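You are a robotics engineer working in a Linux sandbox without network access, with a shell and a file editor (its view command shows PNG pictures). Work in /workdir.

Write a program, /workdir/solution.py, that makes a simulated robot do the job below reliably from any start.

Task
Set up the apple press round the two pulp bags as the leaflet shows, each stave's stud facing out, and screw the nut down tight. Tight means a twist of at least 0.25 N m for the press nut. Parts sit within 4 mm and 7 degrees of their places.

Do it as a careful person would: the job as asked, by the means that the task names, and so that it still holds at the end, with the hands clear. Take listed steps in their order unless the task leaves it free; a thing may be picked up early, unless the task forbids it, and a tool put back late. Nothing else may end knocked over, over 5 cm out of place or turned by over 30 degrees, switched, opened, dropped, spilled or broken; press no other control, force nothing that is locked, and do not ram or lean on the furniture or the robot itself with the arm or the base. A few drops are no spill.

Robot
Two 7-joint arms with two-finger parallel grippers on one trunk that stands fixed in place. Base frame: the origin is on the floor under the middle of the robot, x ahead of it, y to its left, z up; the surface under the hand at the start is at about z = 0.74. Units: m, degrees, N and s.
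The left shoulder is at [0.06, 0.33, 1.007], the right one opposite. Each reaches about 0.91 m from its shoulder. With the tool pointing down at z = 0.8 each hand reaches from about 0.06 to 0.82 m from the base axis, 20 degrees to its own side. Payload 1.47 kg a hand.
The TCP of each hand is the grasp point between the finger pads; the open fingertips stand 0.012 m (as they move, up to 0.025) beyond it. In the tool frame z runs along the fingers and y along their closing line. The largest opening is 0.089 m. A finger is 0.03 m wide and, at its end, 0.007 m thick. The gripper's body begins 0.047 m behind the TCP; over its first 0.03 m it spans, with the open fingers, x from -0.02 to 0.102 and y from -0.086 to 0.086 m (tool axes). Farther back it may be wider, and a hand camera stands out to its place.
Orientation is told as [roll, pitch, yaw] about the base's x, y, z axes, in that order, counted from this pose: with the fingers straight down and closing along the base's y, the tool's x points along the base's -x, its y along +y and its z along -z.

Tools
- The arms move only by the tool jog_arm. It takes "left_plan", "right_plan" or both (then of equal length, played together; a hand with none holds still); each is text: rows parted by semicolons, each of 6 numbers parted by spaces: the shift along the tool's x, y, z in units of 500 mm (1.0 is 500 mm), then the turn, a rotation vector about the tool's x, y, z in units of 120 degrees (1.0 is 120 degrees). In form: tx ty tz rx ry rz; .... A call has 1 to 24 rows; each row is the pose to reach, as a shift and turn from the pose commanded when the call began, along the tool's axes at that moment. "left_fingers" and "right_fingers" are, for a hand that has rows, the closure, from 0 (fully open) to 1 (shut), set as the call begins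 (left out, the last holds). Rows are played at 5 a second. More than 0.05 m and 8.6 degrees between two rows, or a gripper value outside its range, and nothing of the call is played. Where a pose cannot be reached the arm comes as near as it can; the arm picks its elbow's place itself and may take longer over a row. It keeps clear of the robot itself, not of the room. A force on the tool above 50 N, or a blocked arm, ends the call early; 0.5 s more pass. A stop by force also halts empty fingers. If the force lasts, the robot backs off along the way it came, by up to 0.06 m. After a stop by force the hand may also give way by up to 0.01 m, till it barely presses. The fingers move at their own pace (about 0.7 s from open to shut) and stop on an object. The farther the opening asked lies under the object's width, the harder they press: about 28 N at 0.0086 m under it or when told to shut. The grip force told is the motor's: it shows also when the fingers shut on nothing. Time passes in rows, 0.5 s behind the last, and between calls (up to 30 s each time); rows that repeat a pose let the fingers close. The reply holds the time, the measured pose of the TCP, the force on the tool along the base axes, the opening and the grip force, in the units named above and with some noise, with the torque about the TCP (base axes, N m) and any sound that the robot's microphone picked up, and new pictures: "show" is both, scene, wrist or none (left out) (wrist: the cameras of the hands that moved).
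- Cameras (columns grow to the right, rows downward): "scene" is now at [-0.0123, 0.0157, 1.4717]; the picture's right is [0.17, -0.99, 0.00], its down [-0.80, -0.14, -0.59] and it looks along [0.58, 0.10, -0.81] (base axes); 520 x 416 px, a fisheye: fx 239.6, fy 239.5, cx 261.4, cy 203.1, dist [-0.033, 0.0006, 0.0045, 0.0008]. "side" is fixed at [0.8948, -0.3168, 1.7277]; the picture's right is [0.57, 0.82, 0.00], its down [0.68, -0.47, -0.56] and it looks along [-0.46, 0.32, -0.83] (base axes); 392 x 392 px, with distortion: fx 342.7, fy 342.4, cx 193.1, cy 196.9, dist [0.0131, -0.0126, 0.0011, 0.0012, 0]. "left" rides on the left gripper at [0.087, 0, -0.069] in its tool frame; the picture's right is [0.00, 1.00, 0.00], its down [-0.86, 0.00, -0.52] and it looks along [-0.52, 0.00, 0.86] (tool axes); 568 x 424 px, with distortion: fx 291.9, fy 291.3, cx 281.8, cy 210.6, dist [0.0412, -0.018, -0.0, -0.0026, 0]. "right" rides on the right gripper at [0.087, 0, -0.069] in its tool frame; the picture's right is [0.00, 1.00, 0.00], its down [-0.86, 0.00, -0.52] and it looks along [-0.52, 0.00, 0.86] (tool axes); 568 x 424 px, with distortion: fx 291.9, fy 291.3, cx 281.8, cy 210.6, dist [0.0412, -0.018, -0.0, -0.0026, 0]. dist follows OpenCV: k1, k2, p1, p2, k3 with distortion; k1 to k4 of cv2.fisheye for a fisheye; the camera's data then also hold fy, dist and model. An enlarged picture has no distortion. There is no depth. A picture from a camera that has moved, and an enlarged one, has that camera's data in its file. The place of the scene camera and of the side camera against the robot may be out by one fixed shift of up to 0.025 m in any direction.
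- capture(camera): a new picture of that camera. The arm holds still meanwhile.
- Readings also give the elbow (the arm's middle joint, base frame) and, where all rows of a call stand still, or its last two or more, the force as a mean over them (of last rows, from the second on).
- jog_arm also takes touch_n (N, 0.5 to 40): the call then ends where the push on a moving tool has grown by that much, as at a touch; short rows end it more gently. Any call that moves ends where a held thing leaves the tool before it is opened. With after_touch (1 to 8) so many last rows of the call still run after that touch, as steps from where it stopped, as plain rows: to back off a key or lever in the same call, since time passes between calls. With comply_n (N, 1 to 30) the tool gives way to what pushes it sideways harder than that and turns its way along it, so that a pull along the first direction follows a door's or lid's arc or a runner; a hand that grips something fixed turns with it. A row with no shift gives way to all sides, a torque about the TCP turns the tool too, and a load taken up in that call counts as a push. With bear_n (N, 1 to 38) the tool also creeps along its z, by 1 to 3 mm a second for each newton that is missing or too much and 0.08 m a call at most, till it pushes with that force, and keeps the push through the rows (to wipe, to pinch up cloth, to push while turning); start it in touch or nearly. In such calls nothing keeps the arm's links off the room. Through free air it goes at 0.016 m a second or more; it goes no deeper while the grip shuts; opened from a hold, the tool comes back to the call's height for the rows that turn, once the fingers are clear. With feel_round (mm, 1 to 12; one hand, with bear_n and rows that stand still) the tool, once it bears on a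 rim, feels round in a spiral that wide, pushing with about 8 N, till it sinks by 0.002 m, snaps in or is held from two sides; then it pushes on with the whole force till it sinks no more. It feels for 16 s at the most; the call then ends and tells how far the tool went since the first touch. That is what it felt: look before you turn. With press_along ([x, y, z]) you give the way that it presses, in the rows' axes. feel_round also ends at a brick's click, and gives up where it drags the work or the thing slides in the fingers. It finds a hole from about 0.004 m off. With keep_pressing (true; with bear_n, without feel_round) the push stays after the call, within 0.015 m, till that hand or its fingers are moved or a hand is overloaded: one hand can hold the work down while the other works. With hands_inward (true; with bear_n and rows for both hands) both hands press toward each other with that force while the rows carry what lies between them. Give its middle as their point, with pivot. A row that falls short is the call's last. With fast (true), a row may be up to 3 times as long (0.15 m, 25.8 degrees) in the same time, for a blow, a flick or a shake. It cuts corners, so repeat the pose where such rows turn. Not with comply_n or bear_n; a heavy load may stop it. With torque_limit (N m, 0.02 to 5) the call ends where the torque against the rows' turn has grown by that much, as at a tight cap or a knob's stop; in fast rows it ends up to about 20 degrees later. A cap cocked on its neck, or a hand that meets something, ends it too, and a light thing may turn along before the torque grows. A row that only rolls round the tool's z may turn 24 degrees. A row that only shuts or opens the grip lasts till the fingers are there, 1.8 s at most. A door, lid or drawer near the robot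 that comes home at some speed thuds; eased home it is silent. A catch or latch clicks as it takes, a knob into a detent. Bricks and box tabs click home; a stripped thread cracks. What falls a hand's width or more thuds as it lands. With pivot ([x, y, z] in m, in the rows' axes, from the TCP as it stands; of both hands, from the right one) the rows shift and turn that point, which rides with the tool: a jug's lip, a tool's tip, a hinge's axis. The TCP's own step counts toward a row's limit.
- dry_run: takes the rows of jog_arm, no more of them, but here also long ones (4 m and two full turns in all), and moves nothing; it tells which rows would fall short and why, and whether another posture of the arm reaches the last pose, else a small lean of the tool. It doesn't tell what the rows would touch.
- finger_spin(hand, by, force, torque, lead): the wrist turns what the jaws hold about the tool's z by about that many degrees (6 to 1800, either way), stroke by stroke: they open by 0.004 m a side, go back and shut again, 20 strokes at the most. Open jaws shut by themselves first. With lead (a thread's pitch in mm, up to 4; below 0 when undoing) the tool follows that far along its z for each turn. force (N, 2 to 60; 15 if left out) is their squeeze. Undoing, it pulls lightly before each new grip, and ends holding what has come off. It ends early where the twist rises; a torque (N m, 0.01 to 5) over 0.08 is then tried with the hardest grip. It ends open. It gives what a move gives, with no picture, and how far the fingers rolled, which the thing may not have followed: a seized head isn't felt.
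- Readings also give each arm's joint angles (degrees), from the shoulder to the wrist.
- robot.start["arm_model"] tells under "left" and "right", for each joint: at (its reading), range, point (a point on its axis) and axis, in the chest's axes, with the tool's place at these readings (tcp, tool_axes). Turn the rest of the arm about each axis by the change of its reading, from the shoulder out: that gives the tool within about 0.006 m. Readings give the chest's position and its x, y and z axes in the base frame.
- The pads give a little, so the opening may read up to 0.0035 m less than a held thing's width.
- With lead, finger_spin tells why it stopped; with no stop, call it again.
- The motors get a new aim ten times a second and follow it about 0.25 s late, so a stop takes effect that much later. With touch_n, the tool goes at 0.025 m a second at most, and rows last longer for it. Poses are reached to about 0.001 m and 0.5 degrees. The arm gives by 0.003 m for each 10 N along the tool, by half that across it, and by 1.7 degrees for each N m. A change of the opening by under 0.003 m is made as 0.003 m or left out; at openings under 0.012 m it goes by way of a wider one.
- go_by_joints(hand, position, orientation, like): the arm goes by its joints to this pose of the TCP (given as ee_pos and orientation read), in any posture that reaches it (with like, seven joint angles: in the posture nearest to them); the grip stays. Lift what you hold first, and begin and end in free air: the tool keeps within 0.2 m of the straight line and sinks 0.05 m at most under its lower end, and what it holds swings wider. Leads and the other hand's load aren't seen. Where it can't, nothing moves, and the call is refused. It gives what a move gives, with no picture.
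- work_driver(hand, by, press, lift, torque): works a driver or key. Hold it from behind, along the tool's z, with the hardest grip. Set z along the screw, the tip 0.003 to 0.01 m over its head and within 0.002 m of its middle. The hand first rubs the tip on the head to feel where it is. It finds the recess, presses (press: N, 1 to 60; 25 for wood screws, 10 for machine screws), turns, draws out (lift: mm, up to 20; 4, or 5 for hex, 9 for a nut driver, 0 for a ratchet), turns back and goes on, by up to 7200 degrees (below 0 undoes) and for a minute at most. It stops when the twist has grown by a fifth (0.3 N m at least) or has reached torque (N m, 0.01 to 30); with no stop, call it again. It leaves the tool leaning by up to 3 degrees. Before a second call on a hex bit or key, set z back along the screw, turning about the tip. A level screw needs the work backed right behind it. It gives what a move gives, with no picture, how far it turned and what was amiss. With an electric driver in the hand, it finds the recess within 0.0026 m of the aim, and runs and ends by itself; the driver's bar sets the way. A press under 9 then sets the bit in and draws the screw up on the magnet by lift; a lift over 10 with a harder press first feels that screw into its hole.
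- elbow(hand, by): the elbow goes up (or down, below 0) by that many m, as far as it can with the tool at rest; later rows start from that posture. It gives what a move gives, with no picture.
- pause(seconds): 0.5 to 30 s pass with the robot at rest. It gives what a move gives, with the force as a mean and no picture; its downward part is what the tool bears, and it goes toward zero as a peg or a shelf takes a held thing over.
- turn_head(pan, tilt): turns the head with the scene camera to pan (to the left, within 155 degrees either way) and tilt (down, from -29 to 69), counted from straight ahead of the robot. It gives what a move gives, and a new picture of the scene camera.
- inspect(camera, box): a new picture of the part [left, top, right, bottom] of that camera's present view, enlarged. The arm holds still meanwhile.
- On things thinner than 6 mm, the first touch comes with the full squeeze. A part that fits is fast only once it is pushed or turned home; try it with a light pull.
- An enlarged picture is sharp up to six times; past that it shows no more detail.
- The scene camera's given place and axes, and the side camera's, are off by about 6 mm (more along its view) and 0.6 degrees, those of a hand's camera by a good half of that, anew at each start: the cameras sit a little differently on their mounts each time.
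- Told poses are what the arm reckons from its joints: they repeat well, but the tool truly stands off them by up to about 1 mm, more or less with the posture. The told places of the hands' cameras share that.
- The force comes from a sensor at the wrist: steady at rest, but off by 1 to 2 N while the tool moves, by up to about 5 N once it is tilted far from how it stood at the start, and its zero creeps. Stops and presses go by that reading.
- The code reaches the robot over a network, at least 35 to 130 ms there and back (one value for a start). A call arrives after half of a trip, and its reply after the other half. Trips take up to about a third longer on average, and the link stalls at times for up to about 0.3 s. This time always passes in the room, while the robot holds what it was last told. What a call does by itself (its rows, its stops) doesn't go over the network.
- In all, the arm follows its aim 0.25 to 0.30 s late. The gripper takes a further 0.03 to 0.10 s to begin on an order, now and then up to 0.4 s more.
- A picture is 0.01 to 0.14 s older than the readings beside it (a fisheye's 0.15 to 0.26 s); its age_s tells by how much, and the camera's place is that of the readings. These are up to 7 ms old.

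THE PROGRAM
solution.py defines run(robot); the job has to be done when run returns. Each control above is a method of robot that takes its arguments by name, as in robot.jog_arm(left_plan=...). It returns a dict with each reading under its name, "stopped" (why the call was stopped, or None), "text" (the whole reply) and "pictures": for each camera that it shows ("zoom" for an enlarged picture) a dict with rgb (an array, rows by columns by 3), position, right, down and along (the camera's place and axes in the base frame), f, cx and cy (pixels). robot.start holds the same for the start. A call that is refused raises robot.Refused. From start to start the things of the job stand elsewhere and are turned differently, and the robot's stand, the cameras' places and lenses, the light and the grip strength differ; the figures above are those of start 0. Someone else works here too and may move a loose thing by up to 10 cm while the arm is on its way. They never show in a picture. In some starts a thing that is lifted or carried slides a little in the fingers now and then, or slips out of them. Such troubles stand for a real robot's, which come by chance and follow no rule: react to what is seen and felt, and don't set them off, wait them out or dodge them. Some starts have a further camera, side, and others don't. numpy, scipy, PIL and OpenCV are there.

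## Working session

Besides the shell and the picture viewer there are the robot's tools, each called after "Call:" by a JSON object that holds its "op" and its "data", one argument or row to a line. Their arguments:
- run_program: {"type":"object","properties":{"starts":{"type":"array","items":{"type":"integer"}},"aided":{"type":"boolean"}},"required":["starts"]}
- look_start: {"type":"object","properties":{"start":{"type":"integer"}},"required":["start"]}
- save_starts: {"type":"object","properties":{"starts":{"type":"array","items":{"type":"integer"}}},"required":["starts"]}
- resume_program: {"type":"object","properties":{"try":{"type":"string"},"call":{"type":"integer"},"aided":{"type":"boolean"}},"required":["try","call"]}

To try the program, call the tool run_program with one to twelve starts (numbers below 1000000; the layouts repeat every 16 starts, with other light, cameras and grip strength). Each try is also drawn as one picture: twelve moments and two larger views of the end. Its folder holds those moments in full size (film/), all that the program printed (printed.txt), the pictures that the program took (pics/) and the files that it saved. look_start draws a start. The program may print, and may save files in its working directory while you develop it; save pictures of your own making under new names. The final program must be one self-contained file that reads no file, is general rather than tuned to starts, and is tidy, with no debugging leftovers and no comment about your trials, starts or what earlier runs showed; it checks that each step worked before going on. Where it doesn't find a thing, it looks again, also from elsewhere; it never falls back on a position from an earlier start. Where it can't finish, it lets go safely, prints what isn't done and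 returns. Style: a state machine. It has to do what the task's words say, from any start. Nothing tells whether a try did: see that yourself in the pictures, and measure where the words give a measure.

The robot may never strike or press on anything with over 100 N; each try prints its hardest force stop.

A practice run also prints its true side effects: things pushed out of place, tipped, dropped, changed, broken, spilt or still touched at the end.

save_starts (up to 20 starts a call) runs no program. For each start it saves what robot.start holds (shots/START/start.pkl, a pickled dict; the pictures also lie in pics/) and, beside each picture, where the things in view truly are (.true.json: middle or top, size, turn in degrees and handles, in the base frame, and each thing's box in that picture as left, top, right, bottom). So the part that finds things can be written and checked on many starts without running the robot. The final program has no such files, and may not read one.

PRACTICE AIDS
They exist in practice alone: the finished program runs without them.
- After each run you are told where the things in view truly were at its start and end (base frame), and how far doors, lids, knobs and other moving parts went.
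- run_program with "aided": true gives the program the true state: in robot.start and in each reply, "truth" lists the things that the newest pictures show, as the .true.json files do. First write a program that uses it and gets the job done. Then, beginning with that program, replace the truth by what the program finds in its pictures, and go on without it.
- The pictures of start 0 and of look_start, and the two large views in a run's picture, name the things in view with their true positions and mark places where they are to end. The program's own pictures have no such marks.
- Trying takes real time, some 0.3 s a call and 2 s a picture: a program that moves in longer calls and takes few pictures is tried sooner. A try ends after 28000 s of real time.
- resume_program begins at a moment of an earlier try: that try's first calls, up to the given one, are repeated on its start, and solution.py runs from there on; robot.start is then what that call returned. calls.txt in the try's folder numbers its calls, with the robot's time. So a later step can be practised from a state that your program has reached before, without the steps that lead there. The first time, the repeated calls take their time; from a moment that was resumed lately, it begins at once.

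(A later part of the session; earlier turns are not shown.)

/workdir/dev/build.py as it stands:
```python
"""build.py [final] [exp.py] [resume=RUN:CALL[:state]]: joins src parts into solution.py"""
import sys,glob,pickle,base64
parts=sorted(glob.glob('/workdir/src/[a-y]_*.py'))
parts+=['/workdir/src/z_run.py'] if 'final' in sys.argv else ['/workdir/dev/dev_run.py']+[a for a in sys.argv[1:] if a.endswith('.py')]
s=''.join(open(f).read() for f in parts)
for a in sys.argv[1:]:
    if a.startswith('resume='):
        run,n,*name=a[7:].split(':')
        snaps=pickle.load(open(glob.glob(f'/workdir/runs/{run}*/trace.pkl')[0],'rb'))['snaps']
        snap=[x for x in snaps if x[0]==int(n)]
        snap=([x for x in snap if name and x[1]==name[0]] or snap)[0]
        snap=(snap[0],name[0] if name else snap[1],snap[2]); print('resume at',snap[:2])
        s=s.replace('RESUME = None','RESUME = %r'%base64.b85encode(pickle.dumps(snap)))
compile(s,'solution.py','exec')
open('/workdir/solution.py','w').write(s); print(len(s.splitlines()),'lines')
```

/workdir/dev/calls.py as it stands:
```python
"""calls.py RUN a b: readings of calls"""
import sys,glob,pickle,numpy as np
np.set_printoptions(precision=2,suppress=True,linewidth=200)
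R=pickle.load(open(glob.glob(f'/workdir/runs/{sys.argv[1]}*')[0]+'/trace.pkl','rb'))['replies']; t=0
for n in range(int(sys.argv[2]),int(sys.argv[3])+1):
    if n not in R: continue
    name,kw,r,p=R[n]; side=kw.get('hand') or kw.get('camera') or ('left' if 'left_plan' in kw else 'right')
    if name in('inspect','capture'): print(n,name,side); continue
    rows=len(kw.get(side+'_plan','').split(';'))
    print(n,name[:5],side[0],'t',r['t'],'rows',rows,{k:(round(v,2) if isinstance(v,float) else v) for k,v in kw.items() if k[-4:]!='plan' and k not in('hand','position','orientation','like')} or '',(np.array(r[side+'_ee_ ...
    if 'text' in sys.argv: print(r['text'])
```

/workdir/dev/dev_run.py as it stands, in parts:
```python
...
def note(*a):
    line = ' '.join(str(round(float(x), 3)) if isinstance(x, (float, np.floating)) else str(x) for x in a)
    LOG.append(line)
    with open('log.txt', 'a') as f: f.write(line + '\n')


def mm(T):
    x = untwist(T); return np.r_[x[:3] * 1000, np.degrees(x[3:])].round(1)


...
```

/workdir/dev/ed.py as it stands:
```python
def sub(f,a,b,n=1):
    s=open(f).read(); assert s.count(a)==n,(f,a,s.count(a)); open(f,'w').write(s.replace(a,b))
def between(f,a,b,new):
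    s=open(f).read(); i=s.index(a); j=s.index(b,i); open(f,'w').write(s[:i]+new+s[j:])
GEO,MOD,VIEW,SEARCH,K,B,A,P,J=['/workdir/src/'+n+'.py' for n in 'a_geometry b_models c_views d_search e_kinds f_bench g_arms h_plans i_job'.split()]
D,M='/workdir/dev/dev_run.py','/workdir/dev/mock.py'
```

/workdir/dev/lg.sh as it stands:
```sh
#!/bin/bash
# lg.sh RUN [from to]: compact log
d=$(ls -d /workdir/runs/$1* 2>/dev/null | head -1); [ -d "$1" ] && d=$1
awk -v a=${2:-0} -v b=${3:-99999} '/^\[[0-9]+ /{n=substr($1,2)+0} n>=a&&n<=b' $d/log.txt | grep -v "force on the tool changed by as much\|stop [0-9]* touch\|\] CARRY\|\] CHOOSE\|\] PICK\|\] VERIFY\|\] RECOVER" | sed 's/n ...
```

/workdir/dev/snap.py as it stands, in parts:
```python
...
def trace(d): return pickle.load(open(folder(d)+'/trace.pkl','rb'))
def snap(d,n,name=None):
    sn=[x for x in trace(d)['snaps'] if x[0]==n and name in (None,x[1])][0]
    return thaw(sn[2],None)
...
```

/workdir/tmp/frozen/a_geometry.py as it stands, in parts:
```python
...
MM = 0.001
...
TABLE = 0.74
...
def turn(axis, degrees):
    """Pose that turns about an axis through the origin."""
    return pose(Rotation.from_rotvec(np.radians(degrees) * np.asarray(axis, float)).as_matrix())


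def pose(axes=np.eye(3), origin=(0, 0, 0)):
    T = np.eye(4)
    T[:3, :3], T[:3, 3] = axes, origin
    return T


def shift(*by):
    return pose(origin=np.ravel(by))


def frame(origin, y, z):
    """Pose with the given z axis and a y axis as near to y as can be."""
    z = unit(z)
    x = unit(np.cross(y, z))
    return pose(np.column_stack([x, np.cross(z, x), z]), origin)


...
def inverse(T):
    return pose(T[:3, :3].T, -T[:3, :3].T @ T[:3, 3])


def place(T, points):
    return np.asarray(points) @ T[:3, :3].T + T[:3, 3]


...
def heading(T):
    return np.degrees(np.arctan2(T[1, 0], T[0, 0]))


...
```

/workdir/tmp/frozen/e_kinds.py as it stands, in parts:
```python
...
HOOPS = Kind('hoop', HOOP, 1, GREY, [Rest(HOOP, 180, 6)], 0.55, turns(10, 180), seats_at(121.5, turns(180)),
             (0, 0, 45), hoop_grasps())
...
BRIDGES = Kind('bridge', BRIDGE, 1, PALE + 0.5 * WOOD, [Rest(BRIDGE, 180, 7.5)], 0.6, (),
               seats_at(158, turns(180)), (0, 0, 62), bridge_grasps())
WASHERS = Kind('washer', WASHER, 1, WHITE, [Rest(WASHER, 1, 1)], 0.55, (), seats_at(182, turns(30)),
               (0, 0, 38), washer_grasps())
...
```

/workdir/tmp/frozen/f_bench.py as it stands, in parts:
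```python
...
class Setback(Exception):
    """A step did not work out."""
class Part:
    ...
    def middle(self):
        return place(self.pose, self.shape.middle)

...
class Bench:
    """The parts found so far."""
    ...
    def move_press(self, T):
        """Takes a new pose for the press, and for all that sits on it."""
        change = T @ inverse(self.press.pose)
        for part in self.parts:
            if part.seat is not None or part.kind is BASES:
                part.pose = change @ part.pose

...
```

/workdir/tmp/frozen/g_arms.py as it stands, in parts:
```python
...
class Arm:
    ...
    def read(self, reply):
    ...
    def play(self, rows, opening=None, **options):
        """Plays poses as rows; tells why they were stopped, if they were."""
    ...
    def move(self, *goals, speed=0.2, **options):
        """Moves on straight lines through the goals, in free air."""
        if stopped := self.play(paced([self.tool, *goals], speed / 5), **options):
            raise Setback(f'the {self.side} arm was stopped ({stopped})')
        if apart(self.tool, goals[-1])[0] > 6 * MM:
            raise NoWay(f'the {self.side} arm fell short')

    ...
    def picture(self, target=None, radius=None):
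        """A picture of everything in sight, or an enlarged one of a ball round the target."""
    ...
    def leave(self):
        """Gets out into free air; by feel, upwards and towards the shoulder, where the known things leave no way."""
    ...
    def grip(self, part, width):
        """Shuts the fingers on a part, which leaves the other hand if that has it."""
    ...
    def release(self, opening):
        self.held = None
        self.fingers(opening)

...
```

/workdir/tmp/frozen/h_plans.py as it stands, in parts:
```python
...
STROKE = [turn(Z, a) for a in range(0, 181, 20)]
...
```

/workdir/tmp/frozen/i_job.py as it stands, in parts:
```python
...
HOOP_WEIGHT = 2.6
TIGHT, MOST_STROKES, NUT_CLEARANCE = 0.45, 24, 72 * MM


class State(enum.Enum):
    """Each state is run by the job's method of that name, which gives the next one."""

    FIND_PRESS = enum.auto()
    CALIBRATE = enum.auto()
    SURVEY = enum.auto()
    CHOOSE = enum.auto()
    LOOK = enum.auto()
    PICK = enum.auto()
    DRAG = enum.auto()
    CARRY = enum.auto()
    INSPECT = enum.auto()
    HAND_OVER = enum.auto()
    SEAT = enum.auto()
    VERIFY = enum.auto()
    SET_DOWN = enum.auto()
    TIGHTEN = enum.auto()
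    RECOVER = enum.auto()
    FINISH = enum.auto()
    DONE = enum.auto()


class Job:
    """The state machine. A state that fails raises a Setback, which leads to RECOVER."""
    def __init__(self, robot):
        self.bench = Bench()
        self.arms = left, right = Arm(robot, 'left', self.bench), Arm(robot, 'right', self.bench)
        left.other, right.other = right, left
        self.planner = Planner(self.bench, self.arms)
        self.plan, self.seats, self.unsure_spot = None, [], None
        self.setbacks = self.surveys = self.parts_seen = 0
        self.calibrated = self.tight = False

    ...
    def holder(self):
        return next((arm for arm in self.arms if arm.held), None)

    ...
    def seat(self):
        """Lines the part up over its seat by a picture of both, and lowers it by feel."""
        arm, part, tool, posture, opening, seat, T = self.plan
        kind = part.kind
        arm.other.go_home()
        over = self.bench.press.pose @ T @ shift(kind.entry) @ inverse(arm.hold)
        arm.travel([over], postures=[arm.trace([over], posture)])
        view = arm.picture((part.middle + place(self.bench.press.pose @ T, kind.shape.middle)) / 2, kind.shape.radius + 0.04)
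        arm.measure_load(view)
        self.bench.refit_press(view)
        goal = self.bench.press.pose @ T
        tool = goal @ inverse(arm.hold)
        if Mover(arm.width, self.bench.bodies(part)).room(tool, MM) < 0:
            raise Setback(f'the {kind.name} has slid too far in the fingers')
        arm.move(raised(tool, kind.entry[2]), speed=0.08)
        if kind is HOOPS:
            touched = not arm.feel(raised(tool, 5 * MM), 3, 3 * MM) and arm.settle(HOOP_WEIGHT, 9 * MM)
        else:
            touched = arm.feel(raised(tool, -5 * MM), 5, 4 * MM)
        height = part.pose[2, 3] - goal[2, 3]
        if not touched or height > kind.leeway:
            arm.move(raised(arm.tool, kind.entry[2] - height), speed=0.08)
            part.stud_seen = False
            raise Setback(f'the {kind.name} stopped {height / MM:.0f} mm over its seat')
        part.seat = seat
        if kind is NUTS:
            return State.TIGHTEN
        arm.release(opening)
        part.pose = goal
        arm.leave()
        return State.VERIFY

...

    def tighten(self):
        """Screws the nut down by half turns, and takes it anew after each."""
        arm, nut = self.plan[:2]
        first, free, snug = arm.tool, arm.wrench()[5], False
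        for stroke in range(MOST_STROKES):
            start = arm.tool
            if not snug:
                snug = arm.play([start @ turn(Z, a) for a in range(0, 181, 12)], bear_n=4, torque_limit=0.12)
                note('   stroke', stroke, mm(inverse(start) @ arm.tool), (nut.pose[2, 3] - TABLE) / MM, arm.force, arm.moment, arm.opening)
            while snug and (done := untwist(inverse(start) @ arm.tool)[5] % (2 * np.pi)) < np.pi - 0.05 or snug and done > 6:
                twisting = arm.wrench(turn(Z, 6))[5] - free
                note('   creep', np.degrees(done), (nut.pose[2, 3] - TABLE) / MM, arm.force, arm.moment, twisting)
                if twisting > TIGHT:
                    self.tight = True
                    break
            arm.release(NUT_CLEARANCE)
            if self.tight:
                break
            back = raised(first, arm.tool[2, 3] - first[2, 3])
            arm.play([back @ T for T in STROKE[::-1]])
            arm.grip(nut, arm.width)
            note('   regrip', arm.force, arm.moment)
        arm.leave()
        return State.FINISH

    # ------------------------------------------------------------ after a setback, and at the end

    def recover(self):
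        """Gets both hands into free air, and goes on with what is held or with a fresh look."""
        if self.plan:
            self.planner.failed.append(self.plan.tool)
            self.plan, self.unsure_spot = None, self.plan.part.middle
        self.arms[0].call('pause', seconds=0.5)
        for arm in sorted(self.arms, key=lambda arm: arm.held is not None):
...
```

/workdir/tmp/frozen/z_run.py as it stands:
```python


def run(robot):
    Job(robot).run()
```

```bash
cd /workdir && python3 dev/calls.py 014_start0 490 524 | cut -c1-220
```

```text
490 jog_a l t 901.6 rows 5  [485.4  49.1 987.8] [ -0.2  -0.1 179.7] F [ 0.2  0.1 -1. ] M [0.01 0.04 0.  ] w 0.03 
491 inspect left
492 jog_a l t 903.1 rows 3  [485.6  49.7 989.2] [  0.1  -0.9 179.9] F [ 0.   0.1 -0.8] M [0.   0.01 0.  ] w 0.03 
493 jog_a l t 905.2 rows 6 {'touch_n': 5} [485.5  50.3 970.4] [  0.1  -0.8 179.9] F [-0.1  0.2  0.5] M [0.04 0.04 0.01] w 0.03 stopped in row 6 (left hand): the force on the tool changed 
494 jog_a l t 906.7 rows 4  [485.5  50.3 970.4] [  0.1  -0.8 179.9] F [0.  0.1 0.4] M [0.02 0.03 0.01] w 0.03 
495 jog_a l t 910.6 rows 16 {'bear_n': 4, 'torque_limit': 0.12} [484.9  50.2 969.3] [ 0.1  0.9 -0.5] F [-3.   0.5  1.2] M [-0.01  0.05  0.03] w 0.03 
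496 jog_a l t 911.9 rows 1 {'left_fingers': 0.19} [485.7  49.6 968.3] [-0.3  0.8 -0.3] F [0.  0.2 0.4] M [-0.02  0.02 -0.01] w 0.0722 
497 jog_a l t 914.5 rows 10  [485.2  49.8 968.1] [  -0.1   -0.6 -179.9] F [-0.3  0.2  0.4] M [-0.02 -0.03  0.  ] w 0.0722 
498 jog_a l t 915.8 rows 1 {'left_fingers': 1.0} [485.4  49.9 968.2] [  -0.1   -0.5 -180. ] F [0.  0.1 0.4] M [-0.03  0.    0.01] w 0.03 
499 jog_a l t 919.7 rows 16 {'bear_n': 4, 'torque_limit': 0.12} [485.3  50.2 966.9] [0.  0.9 0. ] F [-3.4  1.4  4.1] M [-0.03  0.07  0.04] w 0.03 
500 jog_a l t 921.4 rows 1 {'left_fingers': 0.19} [485.3  50.5 966.8] [0.1 0.9 0. ] F [0.  0.5 0.3] M [-0.07  0.02  0.  ] w 0.0722 
501 jog_a l t 924.1 rows 10  [485.9  50.6 964.7] [   0.1   -0.6 -180. ] F [-0.3  0.1  0.3] M [ 0.   -0.02  0.01] w 0.0722 
502 jog_a l t 925.9 rows 1 {'left_fingers': 1.0} [485.8  50.3 964.7] [  0.1  -0.5 179.9] F [-0.2  0.2  0.3] M [-0.01 -0.01  0.01] w 0.03 
503 jog_a l t 929.8 rows 16 {'bear_n': 4, 'torque_limit': 0.12} [484.7  50.3 963.4] [ 0.1  0.7 -0.2] F [-2.9  0.5  3.1] M [0.01 0.   0.03] w 0.03 
504 jog_a l t 931.5 rows 1 {'left_fingers': 0.19} [484.7  50.4 963.3] [ 0.1  0.7 -0.2] F [-0.2 -0.1  0.4] M [ 0.03 -0.01  0.  ] w 0.0725 
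505 jog_a l t 934.1 rows 10  [486.7  50.2 962. ] [   0.3   -0.5 -180. ] F [0.1 0.2 0.4] M [-0.01  0.04 -0.01] w 0.0725 
506 jog_a l t 935.4 rows 1 {'left_fingers': 1.0} [486.6  50.2 962.1] [  0.3  -0.5 179.9] F [0.  0.4 0.5] M [0.03 0.02 0.  ] w 0.03 
507 jog_a l t 939.3 rows 16 {'bear_n': 4, 'torque_limit': 0.12} [483.9  50.1 961.1] [-0.2  0.9 -0.1] F [-7.1  2.3  4.6] M [0.13 0.2  0.04] w 0.03 
508 jog_a l t 941.0 rows 1 {'left_fingers': 0.19} [483.9  50.1 961. ] [-0.1  1.  -0.1] F [-0.1  0.4  0.2] M [-0.04  0.01 -0.01] w 0.0725 
509 jog_a l t 943.7 rows 10  [488.3  50.8 960.2] [  0.4  -0.2 180. ] F [0.  0.3 0.2] M [-0.03  0.01  0.  ] w 0.0725 
510 jog_a l t 945.0 rows 1 {'left_fingers': 1.0} [488.2  50.5 960.2] [  0.3  -0.2 179.8] F [ 0.1 -0.7  0.4] M [-0.02  0.01  0.01] w 0.03 
511 jog_a l t 949.2 rows 16 {'bear_n': 4, 'torque_limit': 0.12} [482.6  50.2 958.6] [-0.1  1.1 -0.2] F [-13.5   2.6   4.9] M [0.07 0.31 0.04] w 0.03 
512 jog_a l t 951.3 rows 1 {'left_fingers': 0.19} [482.7  50.4 958.4] [-0.1  1.  -0.2] F [-0.1  0.3  0.3] M [-0.03  0.01  0.  ] w 0.0722 
513 jog_a l t 954.0 rows 10  [491.6  50.3 959.3] [   0.4   -0.5 -179.7] F [0.2 0.2 0.2] M [-0.02  0.05  0.  ] w 0.0722 
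514 jog_a l t 955.3 rows 1 {'left_fingers': 1.0} [491.2  50.3 959.1] [   0.3   -0.1 -180. ] F [ 0.3 -1.3  0.3] M [0.   0.   0.01] w 0.03 
515 jog_a l t 961.6 rows 16 {'bear_n': 4, 'torque_limit': 0.12} [487.   51.6 956.8] [0.  0.8 0.2] F [-10.9   4.4   3.5] M [0.05 0.21 0.04] w 0.03 
516 jog_a l t 963.3 rows 1 {'left_fingers': 0.19} [487.2  51.9 956.8] [0.  0.8 0.3] F [-0.2  0.   0.2] M [ 0.01 -0.01  0.  ] w 0.0725 
517 jog_a l t 966.1 rows 10  [489.2  49.3 957.4] [  0.2  -0.3 179.9] F [-0.2  0.3  0.2] M [-0.02 -0.03  0.  ] w 0.0725 
518 jog_a l t 967.3 rows 1 {'left_fingers': 1.0} [489.7  51.9 957.1] [  0.1  -0.4 179.7] F [-0.2  4.6  0.5] M [0.11 0.01 0.03] w 0.03 
519 jog_a l t 971.2 rows 16 {'bear_n': 4, 'torque_limit': 0.12} [493.2  51.8 956.1] [-0.2  0.   0.1] F [2.9 5.4 4.4] M [ 0.   -0.12  0.03] w 0.0296 
520 jog_a l t 972.9 rows 1 {'left_fingers': 0.19} [493.   51.6 956.1] [-0.2  0.   0.1] F [-0.5  0.5  0.3] M [-0.06 -0.06  0.  ] w 0.0725 
521 jog_a l t 975.6 rows 10  [482.1  47.1 953.9] [  0.4  -1.  179.7] F [0.  0.1 0.3] M [0.   0.01 0.  ] w 0.0725 
522 jog_a l t 977.4 rows 1 {'left_fingers': 1.0} [483.7  51.8 954.6] [  0.2  -1.  179.8] F [1.3 7.  2.4] M [-0.08  0.02  0.04] w 0.0581 
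523 jog_a l t 979.1 rows 1 {'left_fingers': 0.18} [483.7  51.9 954.6] [  0.3  -1.  179.8] F [0.  0.4 0.2] M [-0.04  0.02 -0.01] w 0.0729 
524 pause r t 980.2 rows 1 {'seconds': 0.5} [ 320.7 -510.4 1067.4] [ -5.8  30.5 177.5] F [-0.1  1.1  0.1] M [-0.09 -0.04 -0.03] w 0.078 
```

```bash
cd /workdir && cat > tmp/d6.py <<'E'
exec(open('/workdir/dev/snap.py').read())
d,a=sys.argv[1],int(sys.argv[2])
R=trace(d)['replies']; last=None
for n in sorted(k for k in R if isinstance(k,int) and k>a):
    t=R[n][2].get('truth')
    if t:
        s=[(x['name'][:6],np.round(np.array(x['centre'])*1000).astype(int).tolist(),int(x['yaw']),x['tilt']) for x in sorted(t,key=lambda x:(x['name'],x['centre'][1])) if x['name'][:3] in('bri','hal','pre')]
        if s!=last: print(n,R[n][2]['t'] if 't' in R[n][2] else '',R[n][0][:4],s)
        last=s
E
OMP_NUM_THREADS=1 python3 tmp/d6.py 014_start5 486 | sed "s/'//g" | cut -c1-220; W=200 dev/lg.sh 014_start5 490 700 | grep -v "grip" | awk 'NR<22 || NR%5==0' | head -60
```

```text
487  insp [(bridge, [486, 99, 910], 90, 0), (half p, [485, 69, 877], -90, 0), (half p, [486, 131, 877], 90, 0), (press , [485, 99, 870], -90, 0)]
497 895.0 jog_ [(bridge, [486, 100, 910], 90, 0), (half p, [485, 69, 877], -90, 0), (half p, [486, 131, 877], 90, 0), (press , [485, 99, 870], -90, 0)]
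522 951.4 jog_ [(bridge, [486, 99, 910], 90, 0), (half p, [485, 69, 877], -90, 0), (half p, [486, 131, 877], 90, 0), (press , [485, 99, 870], -90, 0)]
542 994.8 jog_ [(bridge, [486, 100, 910], 89, 0), (half p, [485, 69, 877], -90, 0), (half p, [486, 131, 877], 90, 0), (press , [485, 99, 870], -90, 0)]
546 1000.3 jog_ [(bridge, [486, 101, 910], 89, 0), (half p, [485, 69, 877], -90, 0), (half p, [486, 131, 877], 90, 0), (press , [485, 99, 870], -90, 0)]
548 1003.1 jog_ [(bridge, [486, 101, 910], 88, 0), (half p, [485, 69, 877], -90, 0), (half p, [486, 131, 877], 90, 0), (press , [485, 99, 870], -90, 0)]
550 1005.9 jog_ [(bridge, [486, 101, 910], 88, 0), (half p, [485, 69, 877], -90, 0), (half p, [486, 132, 877], 90, 0), (press , [485, 99, 870], -90, 0)]
552 1008.6 jog_ [(bridge, [486, 101, 910], 88, 0), (half p, [485, 69, 877], -91, 0), (half p, [487, 131, 877], 90, 0), (press , [485, 99, 870], -90, 0)]
553 1010.0 jog_ [(bridge, [486, 101, 910], 87, 0), (half p, [485, 69, 877], -91, 0), (half p, [487, 131, 877], 90, 0), (press , [485, 99, 870], -90, 0)]
555 1012.8 jog_ [(bridge, [486, 101, 910], 87, 0), (half p, [485, 69, 877], -91, 0), (half p, [487, 131, 877], 89, 0), (press , [485, 99, 870], -90, 0)]
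562 1023.8 jog_ [(bridge, [486, 100, 910], 87, 0), (half p, [485, 69, 877], -91, 0), (half p, [487, 131, 877], 89, 0), (press , [485, 99, 870], -90, 0)]
563 1025.2 jog_ [(bridge, [486, 100, 910], 87, 0), (half p, [484, 69, 877], -91, 0), (half p, [487, 131, 877], 89, 0), (press , [485, 99, 870], -90, 0)]
567 1030.8 jog_ [(bridge, [486, 100, 910], 86, 0), (half p, [484, 69, 877], -91, 0), (half p, [487, 131, 877], 89, 0), (press , [485, 99, 870], -90, 0)]
569 1033.5 jog_ [(bridge, [485, 100, 910], 86, 0), (half p, [484, 69, 877], -91, 0), (half p, [487, 131, 877], 89, 0), (press , [485, 99, 870], -90, 0)]
570 1034.9 jog_ [(bridge, [485, 101, 910], 86, 0), (half p, [484, 69, 877], -91, 0), (half p, [487, 131, 877], 89, 0), (press , [485, 99, 870], -90, 0)]
571 1036.3 jog_ [(bridge, [485, 101, 910], 86, 0), (half p, [484, 69, 877], -91, 0), (half p, [487, 132, 877], 89, 0), (press , [485, 99, 870], -90, 0)]
572 1037.7 jog_ [(bridge, [485, 101, 910], 85, 0), (half p, [484, 69, 877], -91, 0), (half p, [487, 132, 877], 89, 0), (press , [485, 99, 870], -90, 0)]
573 1039.1 jog_ [(bridge, [485, 101, 910], 85, 0), (half p, [484, 69, 877], -91, 0), (half p, [487, 131, 877], 89, 0), (press , [485, 99, 870], -90, 0)]
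574 1040.5 jog_ [(bridge, [485, 100, 910], 85, 0), (half p, [484, 69, 877], -91, 0), (half p, [487, 131, 877], 89, 0), (press , [485, 99, 870], -90, 0)]
576 1043.2 jog_ [(bridge, [486, 100, 910], 85, 0), (half p, [484, 69, 877], -91, 0), (half p, [487, 131, 877], 89, 0), (press , [485, 99, 870], -90, 0)]
577 1044.6 jog_ [(bridge, [486, 101, 910], 85, 0), (half p, [484, 69, 877], -91, 0), (half p, [487, 131, 877], 89, 0), (press , [485, 99, 870], -90, 0)]
578 1046.0 jog_ [(bridge, [486, 101, 910], 85, 0), (half p, [484, 69, 877], -91, 0), (half p, [487, 132, 877], 89, 0), (press , [485, 99, 870], -90, 0)]
580 1048.8 jog_ [(bridge, [486, 101, 910], 84, 0), (half p, [484, 69, 877], -92, 0), (half p, [487, 132, 877], 89, 0), (press , [485, 99, 870], -90, 0)]
585 1055.7 jog_ [(bridge, [486, 101, 910], 84, 0), (half p, [484, 69, 877], -92, 0), (half p, [487, 132, 877], 88, 0), (press , [485, 99, 870], -90, 0)]
586 1057.1 jog_ [(bridge, [486, 101, 910], 83, 0), (half p, [484, 69, 877], -92, 0), (half p, [487, 131, 877], 88, 0), (press , [485, 99, 870], -90, 0)]
587 1058.5 jog_ [(bridge, [486, 101, 910], 83, 0), (half p, [483, 69, 877], -92, 0), (half p, [487, 131, 877], 88, 0), (press , [485, 99, 870], -90, 0)]
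[491 t=888,116] SEAT Placing l nut at [282 -155 872] tip [486 100 970] z [0. 0. -1.] o0.04 seat 0
 load nut q 0.758 n 110 [-0.1 0.9 -1.2 -0.6 -0.2 -0. ]
 press press base q 0.743 n 106 [-0.8 1.4 0. -0. -0. -0.1]
 feel True [-1. 1.2 -3.2 0.2 0.1 0.1] [1.5 -1.6 1.2] [-0.14 0.07 0.01]
[497 t=895,116] TIGHTEN 
 stroke 0 [-0.2 0.1 0.8 -0.5 -0.2 179.8] 199.099 [-0.6 -1.7 1.4] [-0.14 0.1 0.05] 0.03
 stroke 1 [-0.6 0.1 0.8 0.5 0. -179.8] 198.299 [-2.2 1. 2.7] [-0.13 0.07 0.06] 0.03
 stroke 2 [-0.2 0. 0.9 -0.5 0.2 -179.9] 197.397 [0.3 1.5 4.1] [-0.13 0.06 0.06] 0.03
 stroke 3 [-0.3 0.2 1.2 0.5 0.3 -179.6] 196.197 [-2.3 0.8 4.5] [0. 0.12 0.06] 0.03
 stroke 4 [-0.9 0.4 0.9 0.2 0.3 -179.8] 195.294 [-2. 1.1 2.7] [-0.15 0.06 0.06] 0.03
 stroke 5 [-0.2 -0.1 1.1 0.5 0.3 179.9] 194.198 [0.2 1.6 4.2] [-0.15 0.1 0.05] 0.03
 stroke 6 [-0.2 0.3 1. -0.2 0.3 -179.7] 193.191 [-4.1 3.4 5.4] [-0.16 0.11 0.06] 0.03
 stroke 7 [-1.2 -0. 1.2 0.2 -0.2 -179.8] 191.991 [-2. 1.1 2.6] [0. 0.15 0.01] 0.03
 stroke 8 [0.5 0. 0.9 -0.2 0.3 -179.5] 191.089 [1.5 0.8 2.8] [0.03 0.11 0.04] 0.03
 stroke 9 [-0.7 0.3 1. -0.2 0.5 -179.9] 190.091 [0.9 0.8 2.5] [-0.17 0.12 0.05] 0.03
 stop 539 stopped in row 9 (left hand): the torque grew by the amount asked; the commanded pose is now the measured one
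 stroke 10 [0.2 -0.1 0.3 0.4 -0.2 79.6] 189.791 [0.7 0.7 2.4] [-0.2 0.07 -0.07] 0.03
 creep 79.599 189.791 [-0.4 1.3 2.1] [-0.17 -0.13 0. ] -0.01
 creep 85.599 189.79 [1.7 0.3 1.7] [-0.21 -0.11 0.1 ] 0.09
 creep 91.3 189.79 [1.2 0.5 1.7] [-0.22 -0.19 0.1 ] 0.09
 creep 97.3 189.79 [0.9 0.6 1.7] [-0.2 -0.19 0.07] 0.06
 creep 121.4 189.69 [-1. 1.8 3. ] [-0.2 0.07 0.07] 0.06
 creep 151.4 189.69 [0.3 1.1 2. ] [-0.1 0.07 0.02] 0.01
 creep 0.0 189.69 [0.8 1. 1.7] [-0.01 0.04 0.05] 0.04
 creep 30.198 189.59 [1. 0.8 1.6] [-0.05 0.09 0.03] 0.02
 creep 59.898 189.49 [1.1 0.8 1.5] [-0.14 0.18 0.1 ] 0.09
 creep 89.998 189.59 [0.9 0.8 1.6] [-0.08 0.23 0.04] 0.03
 creep 120.198 189.492 [0.6 1.1 1.5] [-0.28 -0.17 0.05] 0.04
 creep 149.899 189.492 [0.1 1.6 2.1] [-0.24 0.07 0.02] 0.01
 creep 0.0 189.596 [0.6 0.6 1.7] [-0.08 0.15 0.12] 0.11
 creep 30.199 189.501 [-1.9 2.2 3. ] [-0.03 0.29 0.11] 0.1
```

```bash
cd /workdir && python3 dev/calls.py 014_start5 535 640 | cut -c1-200 | sed 's/jog_a l //; s/  */ /g' | awk 'NR<12 || NR>60 || NR%4==0'; python3 dev/calls.py 014_start5 539 539 300 text | tail -30
```

```text
535 t 982.3 rows 16 {'bear_n': 4, 'torque_limit': 0.12} [484.7 99.8 955.7] [0.2 0.4 0.7] F [0.9 0.8 2.5] M [-0.17 0.12 0.05] w 0.03 
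536 t 983.5 rows 1 {'left_fingers': 0.19} [485.1 99. 955.2] [0.2 0.4 0.7] F [0.6 1. 1.8] M [-0.14 0.09 0.02] w 0.072 
537 t 986.0 rows 10 [485.1 100.6 955.4] [ 0.2 -0.3 -179.5] F [0.4 0.9 1.5] M [-0.13 0.07 0.01] w 0.072 
538 t 987.2 rows 1 {'left_fingers': 1.0} [484.6 100.1 955.2] [ 0.2 -0.2 -179.7] F [ 1.2 -0.7 1.7] M [-0.17 0.04 0.06] w 0.03 
539 t 990.7 rows 16 {'bear_n': 4, 'torque_limit': 0.12} [484.8 100.2 954.9] [ 0.1 -0.2 100.7] F [0.7 0.7 2.4] M [-0.2 0.07 -0.07] w 0.03 stopped in row 9 (left hand): the torque grew by th
540 t 992.0 rows 4 [484.8 100.2 954.9] [ 0.1 -0.2 94.7] F [-0.4 1.3 2.1] M [-0.17 -0.13 0. ] w 0.03 
541 t 993.4 rows 4 [484.8 100.2 954.9] [ 0. -0.1 89. ] F [1.7 0.3 1.7] M [-0.21 -0.11 0.1 ] w 0.03 
542 t 994.8 rows 4 [484.8 100.2 954.9] [ 0. -0.1 83. ] F [1.2 0.5 1.7] M [-0.22 -0.19 0.1 ] w 0.03 
543 t 996.2 rows 4 [484.8 100.2 954.9] [ 0. -0.1 77. ] F [0.9 0.6 1.7] M [-0.2 -0.19 0.07] w 0.03 
544 t 997.6 rows 4 [484.9 100.2 954.9] [ 0.1 -0.1 70.8] F [1.9 0.4 1.7] M [-0.07 0.29 0.06] w 0.03 
545 t 999.0 rows 4 [484.9 100.2 954.9] [ 0.1 -0.1 64.9] F [2.3 0.3 1.5] M [-0.12 0.14 0.07] w 0.03 
546 t 1000.3 rows 4 [484.9 100.1 954.8] [ 0.2 0. 58.9] F [1.6 0.6 1.7] M [-0.24 -0.1 0.06] w 0.03 
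550 t 1005.9 rows 4 [485. 100.1 954.8] [ 0.1 0.1 34.9] F [-0.4 1.7 2.9] M [-0.15 0.07 0.1 ] w 0.03 
554 t 1011.4 rows 4 [485. 100. 954.8] [ 0.1 0.1 10.9] F [0.2 0.9 2. ] M [-0.08 0.05 0. ] w 0.03 
558 t 1018.5 rows 10 [485.1 99.8 955.2] [ -0.1 -0.6 -179.3] F [0.5 0.7 1.7] M [-0.1 0.08 0.02] w 0.072 
562 t 1023.8 rows 4 [485.1 99.9 955. ] [ -0.1 -0.6 162.6] F [0.5 0.5 1.6] M [-0.25 0.16 -0.02] w 0.03 
566 t 1029.4 rows 4 [485. 99.8 954.9] [ 0. -0.5 138.6] F [1. 0.5 1.6] M [-0.17 0.07 -0.05] w 0.03 
570 t 1034.9 rows 4 [485. 99.8 954.8] [ 0.2 -0.4 114.6] F [1.1 0.8 1.5] M [-0.14 0.18 0.1 ] w 0.03 
574 t 1040.5 rows 4 [484.9 99.8 954.9] [ 0.4 -0.2 90.6] F [0.9 0.6 1.5] M [-0.2 -0.32 0.07] w 0.03 
578 t 1046.0 rows 4 [484.8 99.8 954.8] [ 0.4 -0.2 66.4] F [-1.3 2.2 2.5] M [-0.31 -0.07 0.03] w 0.03 
582 t 1051.5 rows 4 [484.7 99.8 954.8] [ 0.3 0. 42.6] F [-0.1 1.4 2. ] M [-0.23 0.17 0.09] w 0.03 
586 t 1057.1 rows 4 [484.7 99.9 954.8] [ 0.3 0.1 18.4] F [0.1 1.4 2.4] M [-0.07 0.17 0.07] w 0.03 
590 t 1062.4 rows 1 {'left_fingers': 0.19} [484.8 99.9 955. ] [0.1 0.6 0.4] F [0.6 1. 1.7] M [-0.15 0.1 0.01] w 0.072 
594 t 1069.2 rows 4 [485.7 99.6 955.7] [ -0.2 -0.4 168.8] F [1. 0.5 1.6] M [-0.26 0.16 0.19] w 0.03 
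595 t 1070.5 rows 4 [485.2 99.8 955.7] [ 0. -0.4 162.6] F [ 0.5 -1.4 1.4] M [-0.26 0.1 0.19] w 0.0296 
596 t 1071.9 rows 4 [485.6 99.5 955.8] [ -0.2 -0.4 156.6] F [ 2.6 -0.8 1.7] M [-0.21 0.14 0.03] w 0.0292 
597 t 1073.3 rows 4 [485.3 99.6 955.7] [ 0. -0.2 150.3] F [ 2.5 -1.9 1.7] M [-0.13 0.06 -0.03] w 0.0284 
598 t 1074.7 rows 4 [484.5 100.2 955.6] [ -0.3 -0.6 144.8] F [-1.9 2.2 3. ] M [-0.03 0.29 0.11] w 0.0276 
599 t 1076.1 rows 4 [484.5 100.3 955.6] [ -0.1 -0.8 139. ] F [-2.6 1.6 2.5] M [-0.17 0.33 0.35] w 0.0276 
600 t 1077.5 rows 4 [484.7 100.2 955.5] [ 0. -0.9 133.1] F [-2.3 1.1 2. ] M [-0.14 0.16 0.53] w 0.028 
601 t 1078.7 rows 1 {'left_fingers': 0.19} [484.7 100.4 954.9] [ -0.2 -0.4 132.5] F [0.8 1.1 1.5] M [-0.15 0.12 0.01] w 0.072 
602 t 1080.7 rows 7 [485.1 99.7 999.4] [ -0.2 -0.4 132.5] F [0.7 1.1 1.5] M [-0.16 0.12 0.01] w 0.072 
603 go_by l t 1082.5 rows 1 [ 320.1 510.1 1067.7] [ 6.1 30.3 -177.4] F [-0.6 0.8 1.9] M [-0.06 0.06 -0.07] w 0.072 
539 jog_a l t 990.7 rows 16 {'bear_n': 4, 'torque_limit': 0.12} [484.8 100.2 954.9] [  0.1  -0.2 100.7] F [0.7 0.7 2.4] M [-0.2   0.07 -0.07] w 0.03 stopped in row 9 (left hand): the torque grew by the amount asked; the commanded pose is now the measured one
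t: 990.7
left_ee_pos: [0.4848, 0.1002, 0.9549]
left_orientation: [0.1, -0.2, 100.7]
left_contact_force: [0.7, 0.7, 2.4]
left_moment: [-0.2, 0.07, -0.07]
left_opening: 0.03
left_gripper_force: 27.5
left_joint angles: [14.1, 3.5, 14.7, 114.9, -1.1, 61.9, -50.1]
left_elbow: [0.1229, 0.3, 1.2961]
right_ee_pos: [0.3204, -0.5117, 1.068]
right_orientation: [-6.2, 30.2, 177.3]
right_contact_force: [-0.5, -0.7, -0.2]
right_moment: [0.14, -0.07, 0.06]
right_opening: 0.078
right_gripper_force: 0.0
right_joint angles: [-34.5, -49.3, -12.7, 147.5, 16.7, 63.2, -48.7]
right_elbow: [-0.1019, -0.2321, 1.237]
left joints allow a turn about the tool's z of: [120.0, -220.0]
chest position: [-0.0, -0.0002, 1.0072]
chest axes: [[1.0, 0.0, 0.0], [0.0, 1.0, 0.0], [0.0, 0.0, 1.0]]
head pan, tilt: [12.5, 59.8]
stopped in row 9 (left hand): the torque grew by the amount asked; the commanded pose is now the measured one
```

```bash
cd /workdir && W=200 dev/lg.sh 014_start5 425 486; ls runs/014_start5 | head -20; W=120 dev/lg.sh 014_start0 380 462 | grep "^\["
```

```text
[427 t=797,113] SEAT Placing l bridge at [264 175 871] tip [486 91 930] z [-0. 0.35 -0.94] o0.05 seat 0
 load bridge q 0.875 n 99 [0.3 -0. 0.2 -0. -0.1 -0.3]
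 press press base q 0.601 n 36 [0.1 0.1 0. -0. -0. 0. ]
 feel True [-2. 0.2 -5.2 0.2 0.1 0.2] [1.3 0.8 1.8] [-0.1 0.16 0.08]
 seated bridge True q 0.907 n 131 [0.1 -0. 0.1 0.2 -0.1 -0.4]
[436 t=810,114] LOOK Pick l washer at [247 79 744] tip [0 0 26] z [0. -0. -1.] o0.045 way 2
 refit washer True q 0.72 c 0.867 n 58 [0.1 1.4 -0.4 -0. -0. -0. ]
 ease [0.3 -0.2 0.5 0.1 -0.2 0.1] [0.5 1. 1.2]
 grip 33.2 [0.7 0.8 1. ] [-0.4 -0.6 -0.9]
[443 t=822,114] SEAT Placing l washer at [247 80 864] tip [486 99 946] z [0. -0. -1.] o0.046 seat 0
 load washer q 0.757 n 54 [-0.6 0.6 -1.2 -0.6 -0.4 -0. ]
 press press base q 0.095 n 5 [-0. -0. -0. 0. 0. -0.]
 feel True [-1. -0.4 -25.5 -0.2 0.1 0.1] [-0.1 1.1 1.3] [-0.11 0.13 0.02]
 SETBACK the washer stopped 21 mm over its seat
[452 t=833,115] SEAT Placing l washer at [486 100 979] tip [487 98 947] z [-0.01 0.01 -1. ] o0.046 seat 0
 load washer q 0.701 n 54 [-0.4 0.4 -0.6 1.5 0.4 -0. ]
 press press base q 0.522 n 18 [0.3 0.2 0. -0. 0. -0. ]
 feel True [0.4 -0.2 -26.1 -0.2 0.1 0.3] [0. 1.6 1.3] [-0.11 0.08 0.02]
 SETBACK the washer stopped 21 mm over its seat
[460 t=844,115] SEAT Placing l washer at [486 100 979] tip [486 98 948] z [-0.01 -0.02 -1. ] o0.046 seat 0
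 load washer q 0.697 n 54 [-0.2 0.3 -0.1 -0.7 0.1 0. ]
 press press base q 0.554 n 17 [-0.1 0.1 0. -0. 0. -0. ]
 feel True [-0.6 0.3 -25.1 0.3 0.1 -0. ] [0.2 1.5 1.5] [-0.13 0.09 0.01]
 SETBACK the washer stopped 20 mm over its seat
[468 t=855,115] SEAT Placing l washer at [486 99 978] tip [485 98 948] z [-0.01 -0. -1. ] o0.046 seat 0
 load washer q 0.713 n 54 [-0.1 0.2 -0.2 0.1 0.3 0. ]
 press press base q 0.588 n 17 [0.1 0. 0. 0. 0. -0. ]
 feel True [-0.5 0.4 -24.8 -0. -0.1 -0.2] [0.6 1.1 1. ] [-0.12 0.06 0.02]
 SETBACK the washer stopped 20 mm over its seat
[476 t=865,115] SEAT Placing l washer at [486 100 979] tip [484 98 948] z [-0.01 -0. -1. ] o0.046 seat 0
 load washer q 0.648 n 54 [-0.1 0.1 -0.1 -0. 0.1 0. ]
 press press base q 0.473 n 14 [-0. -0.1 0. 0. -0. 0. ]
 feel True [-0.7 0.1 -3. 0.3 0.1 -0.2] [0.6 1. 2. ] [-0.13 0.04 0.02]
 seated washer True q 0.792 n 42 [1.1 -0.5 -1.1 0.6 -0. -0. ]
[484 t=876,116] LOOK Pick l nut at [282 -157 752] tip [0 0 29] z [0. -0. -1.] o0.039 way 2
 refit nut True q 0.729 c 0.997 n 80 [0.6 1.4 -0.3 0. -0. -0. ]
calls.txt
film
film.png
log.txt
pics
printed.txt
solution.py
trace.pkl
[386 t=728,91] LOOK Pick l hoop at [397 -186 748] tip [0 91 26] z [-0. 0. -1.] o0.027 way 2
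[393 t=739,92] SEAT Placing l hoop at [398 -186 868] tip [485 141 887] z [-0. 0. -1.] o0.028 seat 0
[411 t=766,93] LOOK Pick r half plate at [607 -177 761] tip [19 0 49] z [-0. -0. -1.] o0.077 way 2
[418 t=781,93] SEAT Placing r half plate at [608 -176 880] tip [485 68 904] z [-0. 0. -1.] o0.078 seat 0
[427 t=795,94] LOOK Pick l half plate at [303 460 761] tip [19 0 49] z [0. 0. -1.] o0.077 way 2
[436 t=812,94] SEAT Placing l half plate at [303 459 879] tip [485 31 905] z [0. -0. -1.] o0.078 seat 1
[444 t=826,95] LOOK Pick l bridge at [269 108 752] tip [0 0 31] z [-0. -0. -1.] o0.049 way 2
[453 t=841,95] SEAT Placing l bridge at [269 108 872] tip [485 50 929] z [0.01 0. -1. ] o0.05 seat 0
[462 t=855,97] LOOK Pick l washer at [264 -10 744] tip [0 0 26] z [-0. 0. -1.] o0.045 way 2
```

```bash
cd /workdir && cp -r src tmp/src_ctx6 && cat > tmp/e1.py <<'E'
exec(open('/workdir/dev/ed.py').read())
between(J,'    def tighten(self):','    # ------------------------------------------------------------ after a setback','''    # ------------------------------------------------------------ screwing the nut down

    def screw(self):
        """Turns the nut by half a turn about the spindle, or till it is tight; slowly once the twist has risen."""
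        arm, press, start = self.holder, self.bench.press.pose, self.holder.tool
        done, step, limit = 0, FAST_STEP, FAST_LIMIT
        for _ in range(12):
            rows = [press @ turn(Z, -a) @ inverse(press) @ start for a in np.arange(180, done, -step)[::-1]]
            stopped = arm.play(rows, bear_n=3, torque_limit=limit)
            done, step, limit = (90 - heading(arm.tool @ inverse(start))) % 360 - 90, 4, 0.2
            note('   stroke', done, (arm.held.pose[2, 3] - TABLE) / MM, arm.tool[:3, 3] / MM, arm.force, arm.moment, arm.opening / MM)
            if arm.moment[2] - self.idle_twist > TIGHT:
                return State.CHECK_NUT
            if not stopped:
                self.bench.move_press(shift(*(arm.tool - rows[-1])[:2, 3] / 2, 0) @ press)
                return State.REGRIP
        raise Setback('the nut does not turn')

    def regrip(self):
        """Opens the fingers clear of the nut's wings, goes back by half a turn and takes it again."""
        arm, nut = self.holder, self.holder.held
        self.strokes += 1
        if self.strokes > MOST_STROKES:
            return State.FINISH
        arm.release(NUT_CLEARANCE)
        upright = frame([*self.bench.press.pose[:2, 3], arm.tool[2, 3]], arm.tool[:3, 1], -Z)
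        arm.play([upright @ inverse(T) for T in STROKE[1:]])
        arm.move(upright @ inverse(STROKE[-1]))
        self.idle_twist = arm.moment[2]
        arm.grip(nut, 32 * MM)
        note('   regrip', arm.tool[:3, 3] / MM, arm.force, arm.moment)
        return State.SCREW

    def check_nut(self):
        arm = self.holder
        self.tight = True
        arm.release(NUT_CLEARANCE)
        arm.leave()
        return State.FINISH

''')
sub(J,"    TIGHTEN = enum.auto()\n","    SCREW = enum.auto()\n    REGRIP = enum.auto()\n    CHECK_NUT = enum.auto()\n")
sub(J,"            return State.TIGHTEN","            self.idle_twist = idle_twist\n            return State.SCREW")
sub(J,"TIGHT, MOST_STROKES, NUT_CLEARANCE = 0.45, 24, 72 * MM","TIGHT, MOST_STROKES, NUT_CLEARANCE = 0.45, 24, 72 * MM\nFAST_STEP, FAST_LIMIT = 20, 0.25")
sub(J,"self.setbacks = self.surveys = self.parts_seen = 0","self.setbacks = self.surveys = self.parts_seen = self.strokes = self.idle_twist = 0")
sub(J,"""        view = arm.picture((part.middle + place(self.bench.press.pose @ T, kind.shape.middle)) / 2, kind.shape.radius + 0.04)
""","""        view = arm.picture((part.middle + place(self.bench.press.pose @ T, kind.shape.middle)) / 2,
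                           max(kind.shape.radius + 0.04, 0.085))
""")
sub(J,"""        if kind is HOOPS:
            touched = not""","""        idle_twist = arm.moment[2]
        if kind is HOOPS:
            touched = not""")
sub(J,"""        height = part.pose[2, 3] - goal[2, 3]
""","""        if kind in (BRIDGES, WASHERS) and part.pose[2, 3] - goal[2, 3] > kind.leeway:
            arm.play([arm.tool] * 2, bear_n=8, feel_round=3)
            note('   round', mm(inverse(tool) @ arm.tool), arm.force, arm.moment)
        height = part.pose[2, 3] - goal[2, 3]
""")
E
python3 tmp/e1.py; cat > exp/off.py <<'E'


_rp = Bench.refit_press


def _off(self, view):
    _rp(self, view)
    held = [p for p in self.parts if p.kind in (BRIDGES, WASHERS) and p.seat is None and p.middle[2] > TABLE + 0.15]
    if held:
        self.move_press(shift(0.0013, 0.0015, 0) @ self.press.pose)


Bench.refit_press = _off
_look = Job.look


def _look2(self):
    self.__dict__.setdefault('strokes', 0)
    return _look(self)


Job.look = _look2
STOP_AFTER = lambda job, name: job.setbacks > 3
E
python3 dev/build.py exp/off.py resume=014_start0:444:look
```

```text
resume at (444, 'look')
2329 lines
```

Call:
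{"op": "resume_program", "data": {
  "try": "014_start0",
  "call": 444,
  "aided": true
}}

```text
start 0: the program ran to its end; ended at 1108 s after 175 calls; force stops 0; side effects: none; picture: runs/015_start0/film.png
truly, at the start (base frame, m): pulp bag middle [0.353, 0.3, 0.784], turned 92.0 degrees; half plate middle [0.303, 0.46, 0.761], turned -116.0 degrees; pulp bag middle [0.356, 0.218, 0.784], turned -88.0 degrees; half plate middle [0.607, -0.177, 0.761], turned 3.0 degrees; stave middle [0.501, 0.514, 0.746], turned 130.0 degrees; stave middle [0.471, 0.278, 0.746], turned -21.0 degrees; stave middle [0.389, 0.399, 0.746], turned 171.0 degrees; stave middle [0.332, 0.376, 0.75], turned -13.0 degrees; stave middle [0.629, 0.168, 0.746], turned 159.0 degrees; stave middle [0.597, -0.288, 0.746], turned 174.0 degrees; stave middle [0.437, -0.445, 0.746], turned 49.0 degrees; stave middle [0.382, -0.443, 0.746], turned 45.0 degrees; stave middle [0.442, -0.191, 0.759], turned 76.0 degrees; stave middle [0.426, -0.374, 0.748], turned 80.0 degrees; press hoop middle [0.397, -0.186, 0.748], turned 85.0 degrees; bridge block middle [0.269, 0.107, 0.752], turned -85.0 degrees
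truly, at the end (base frame, m): pulp bag middle [0.481, 0.083, 0.816], turned 91.0 degrees; half plate middle [0.478, 0.022, 0.877], turned -91.0 degrees; pulp bag middle [0.48, 0.023, 0.816], turned -90.0 degrees; half plate middle [0.48, 0.084, 0.877], turned 90.0 degrees; stave middle [0.479, 0.119, 0.832], turned 180.0 degrees; stave middle [0.54, 0.075, 0.832], turned 109.0 degrees; stave middle [0.441, 0.002, 0.832], turned -36.0 degrees; stave middle [0.479, -0.01, 0.832], turned 0.0 degrees; stave middle [0.417, 0.074, 0.832], turned -108.0 degrees; stave middle [0.517, 0.106, 0.832], turned 144.0 degrees; stave middle [0.541, 0.035, 0.832], turned 73.0 degrees; stave middle [0.517, 0.002, 0.832], turned 36.0 degrees; stave middle [0.417, 0.034, 0.832], turned -71.0 degrees; stave middle [0.44, 0.107, 0.832], turned -144.0 degrees; press hoop middle [0.477, 0.053, 0.801], turned 92.0 degrees; bridge block middle [0.479, 0.053, 0.91], turned -94.0 degrees
SCREW: the nut does not turn
RECOVER: the nut left the left hand
SURVEY: the press base is not in sight
SURVEY: the press base is not in sight
```

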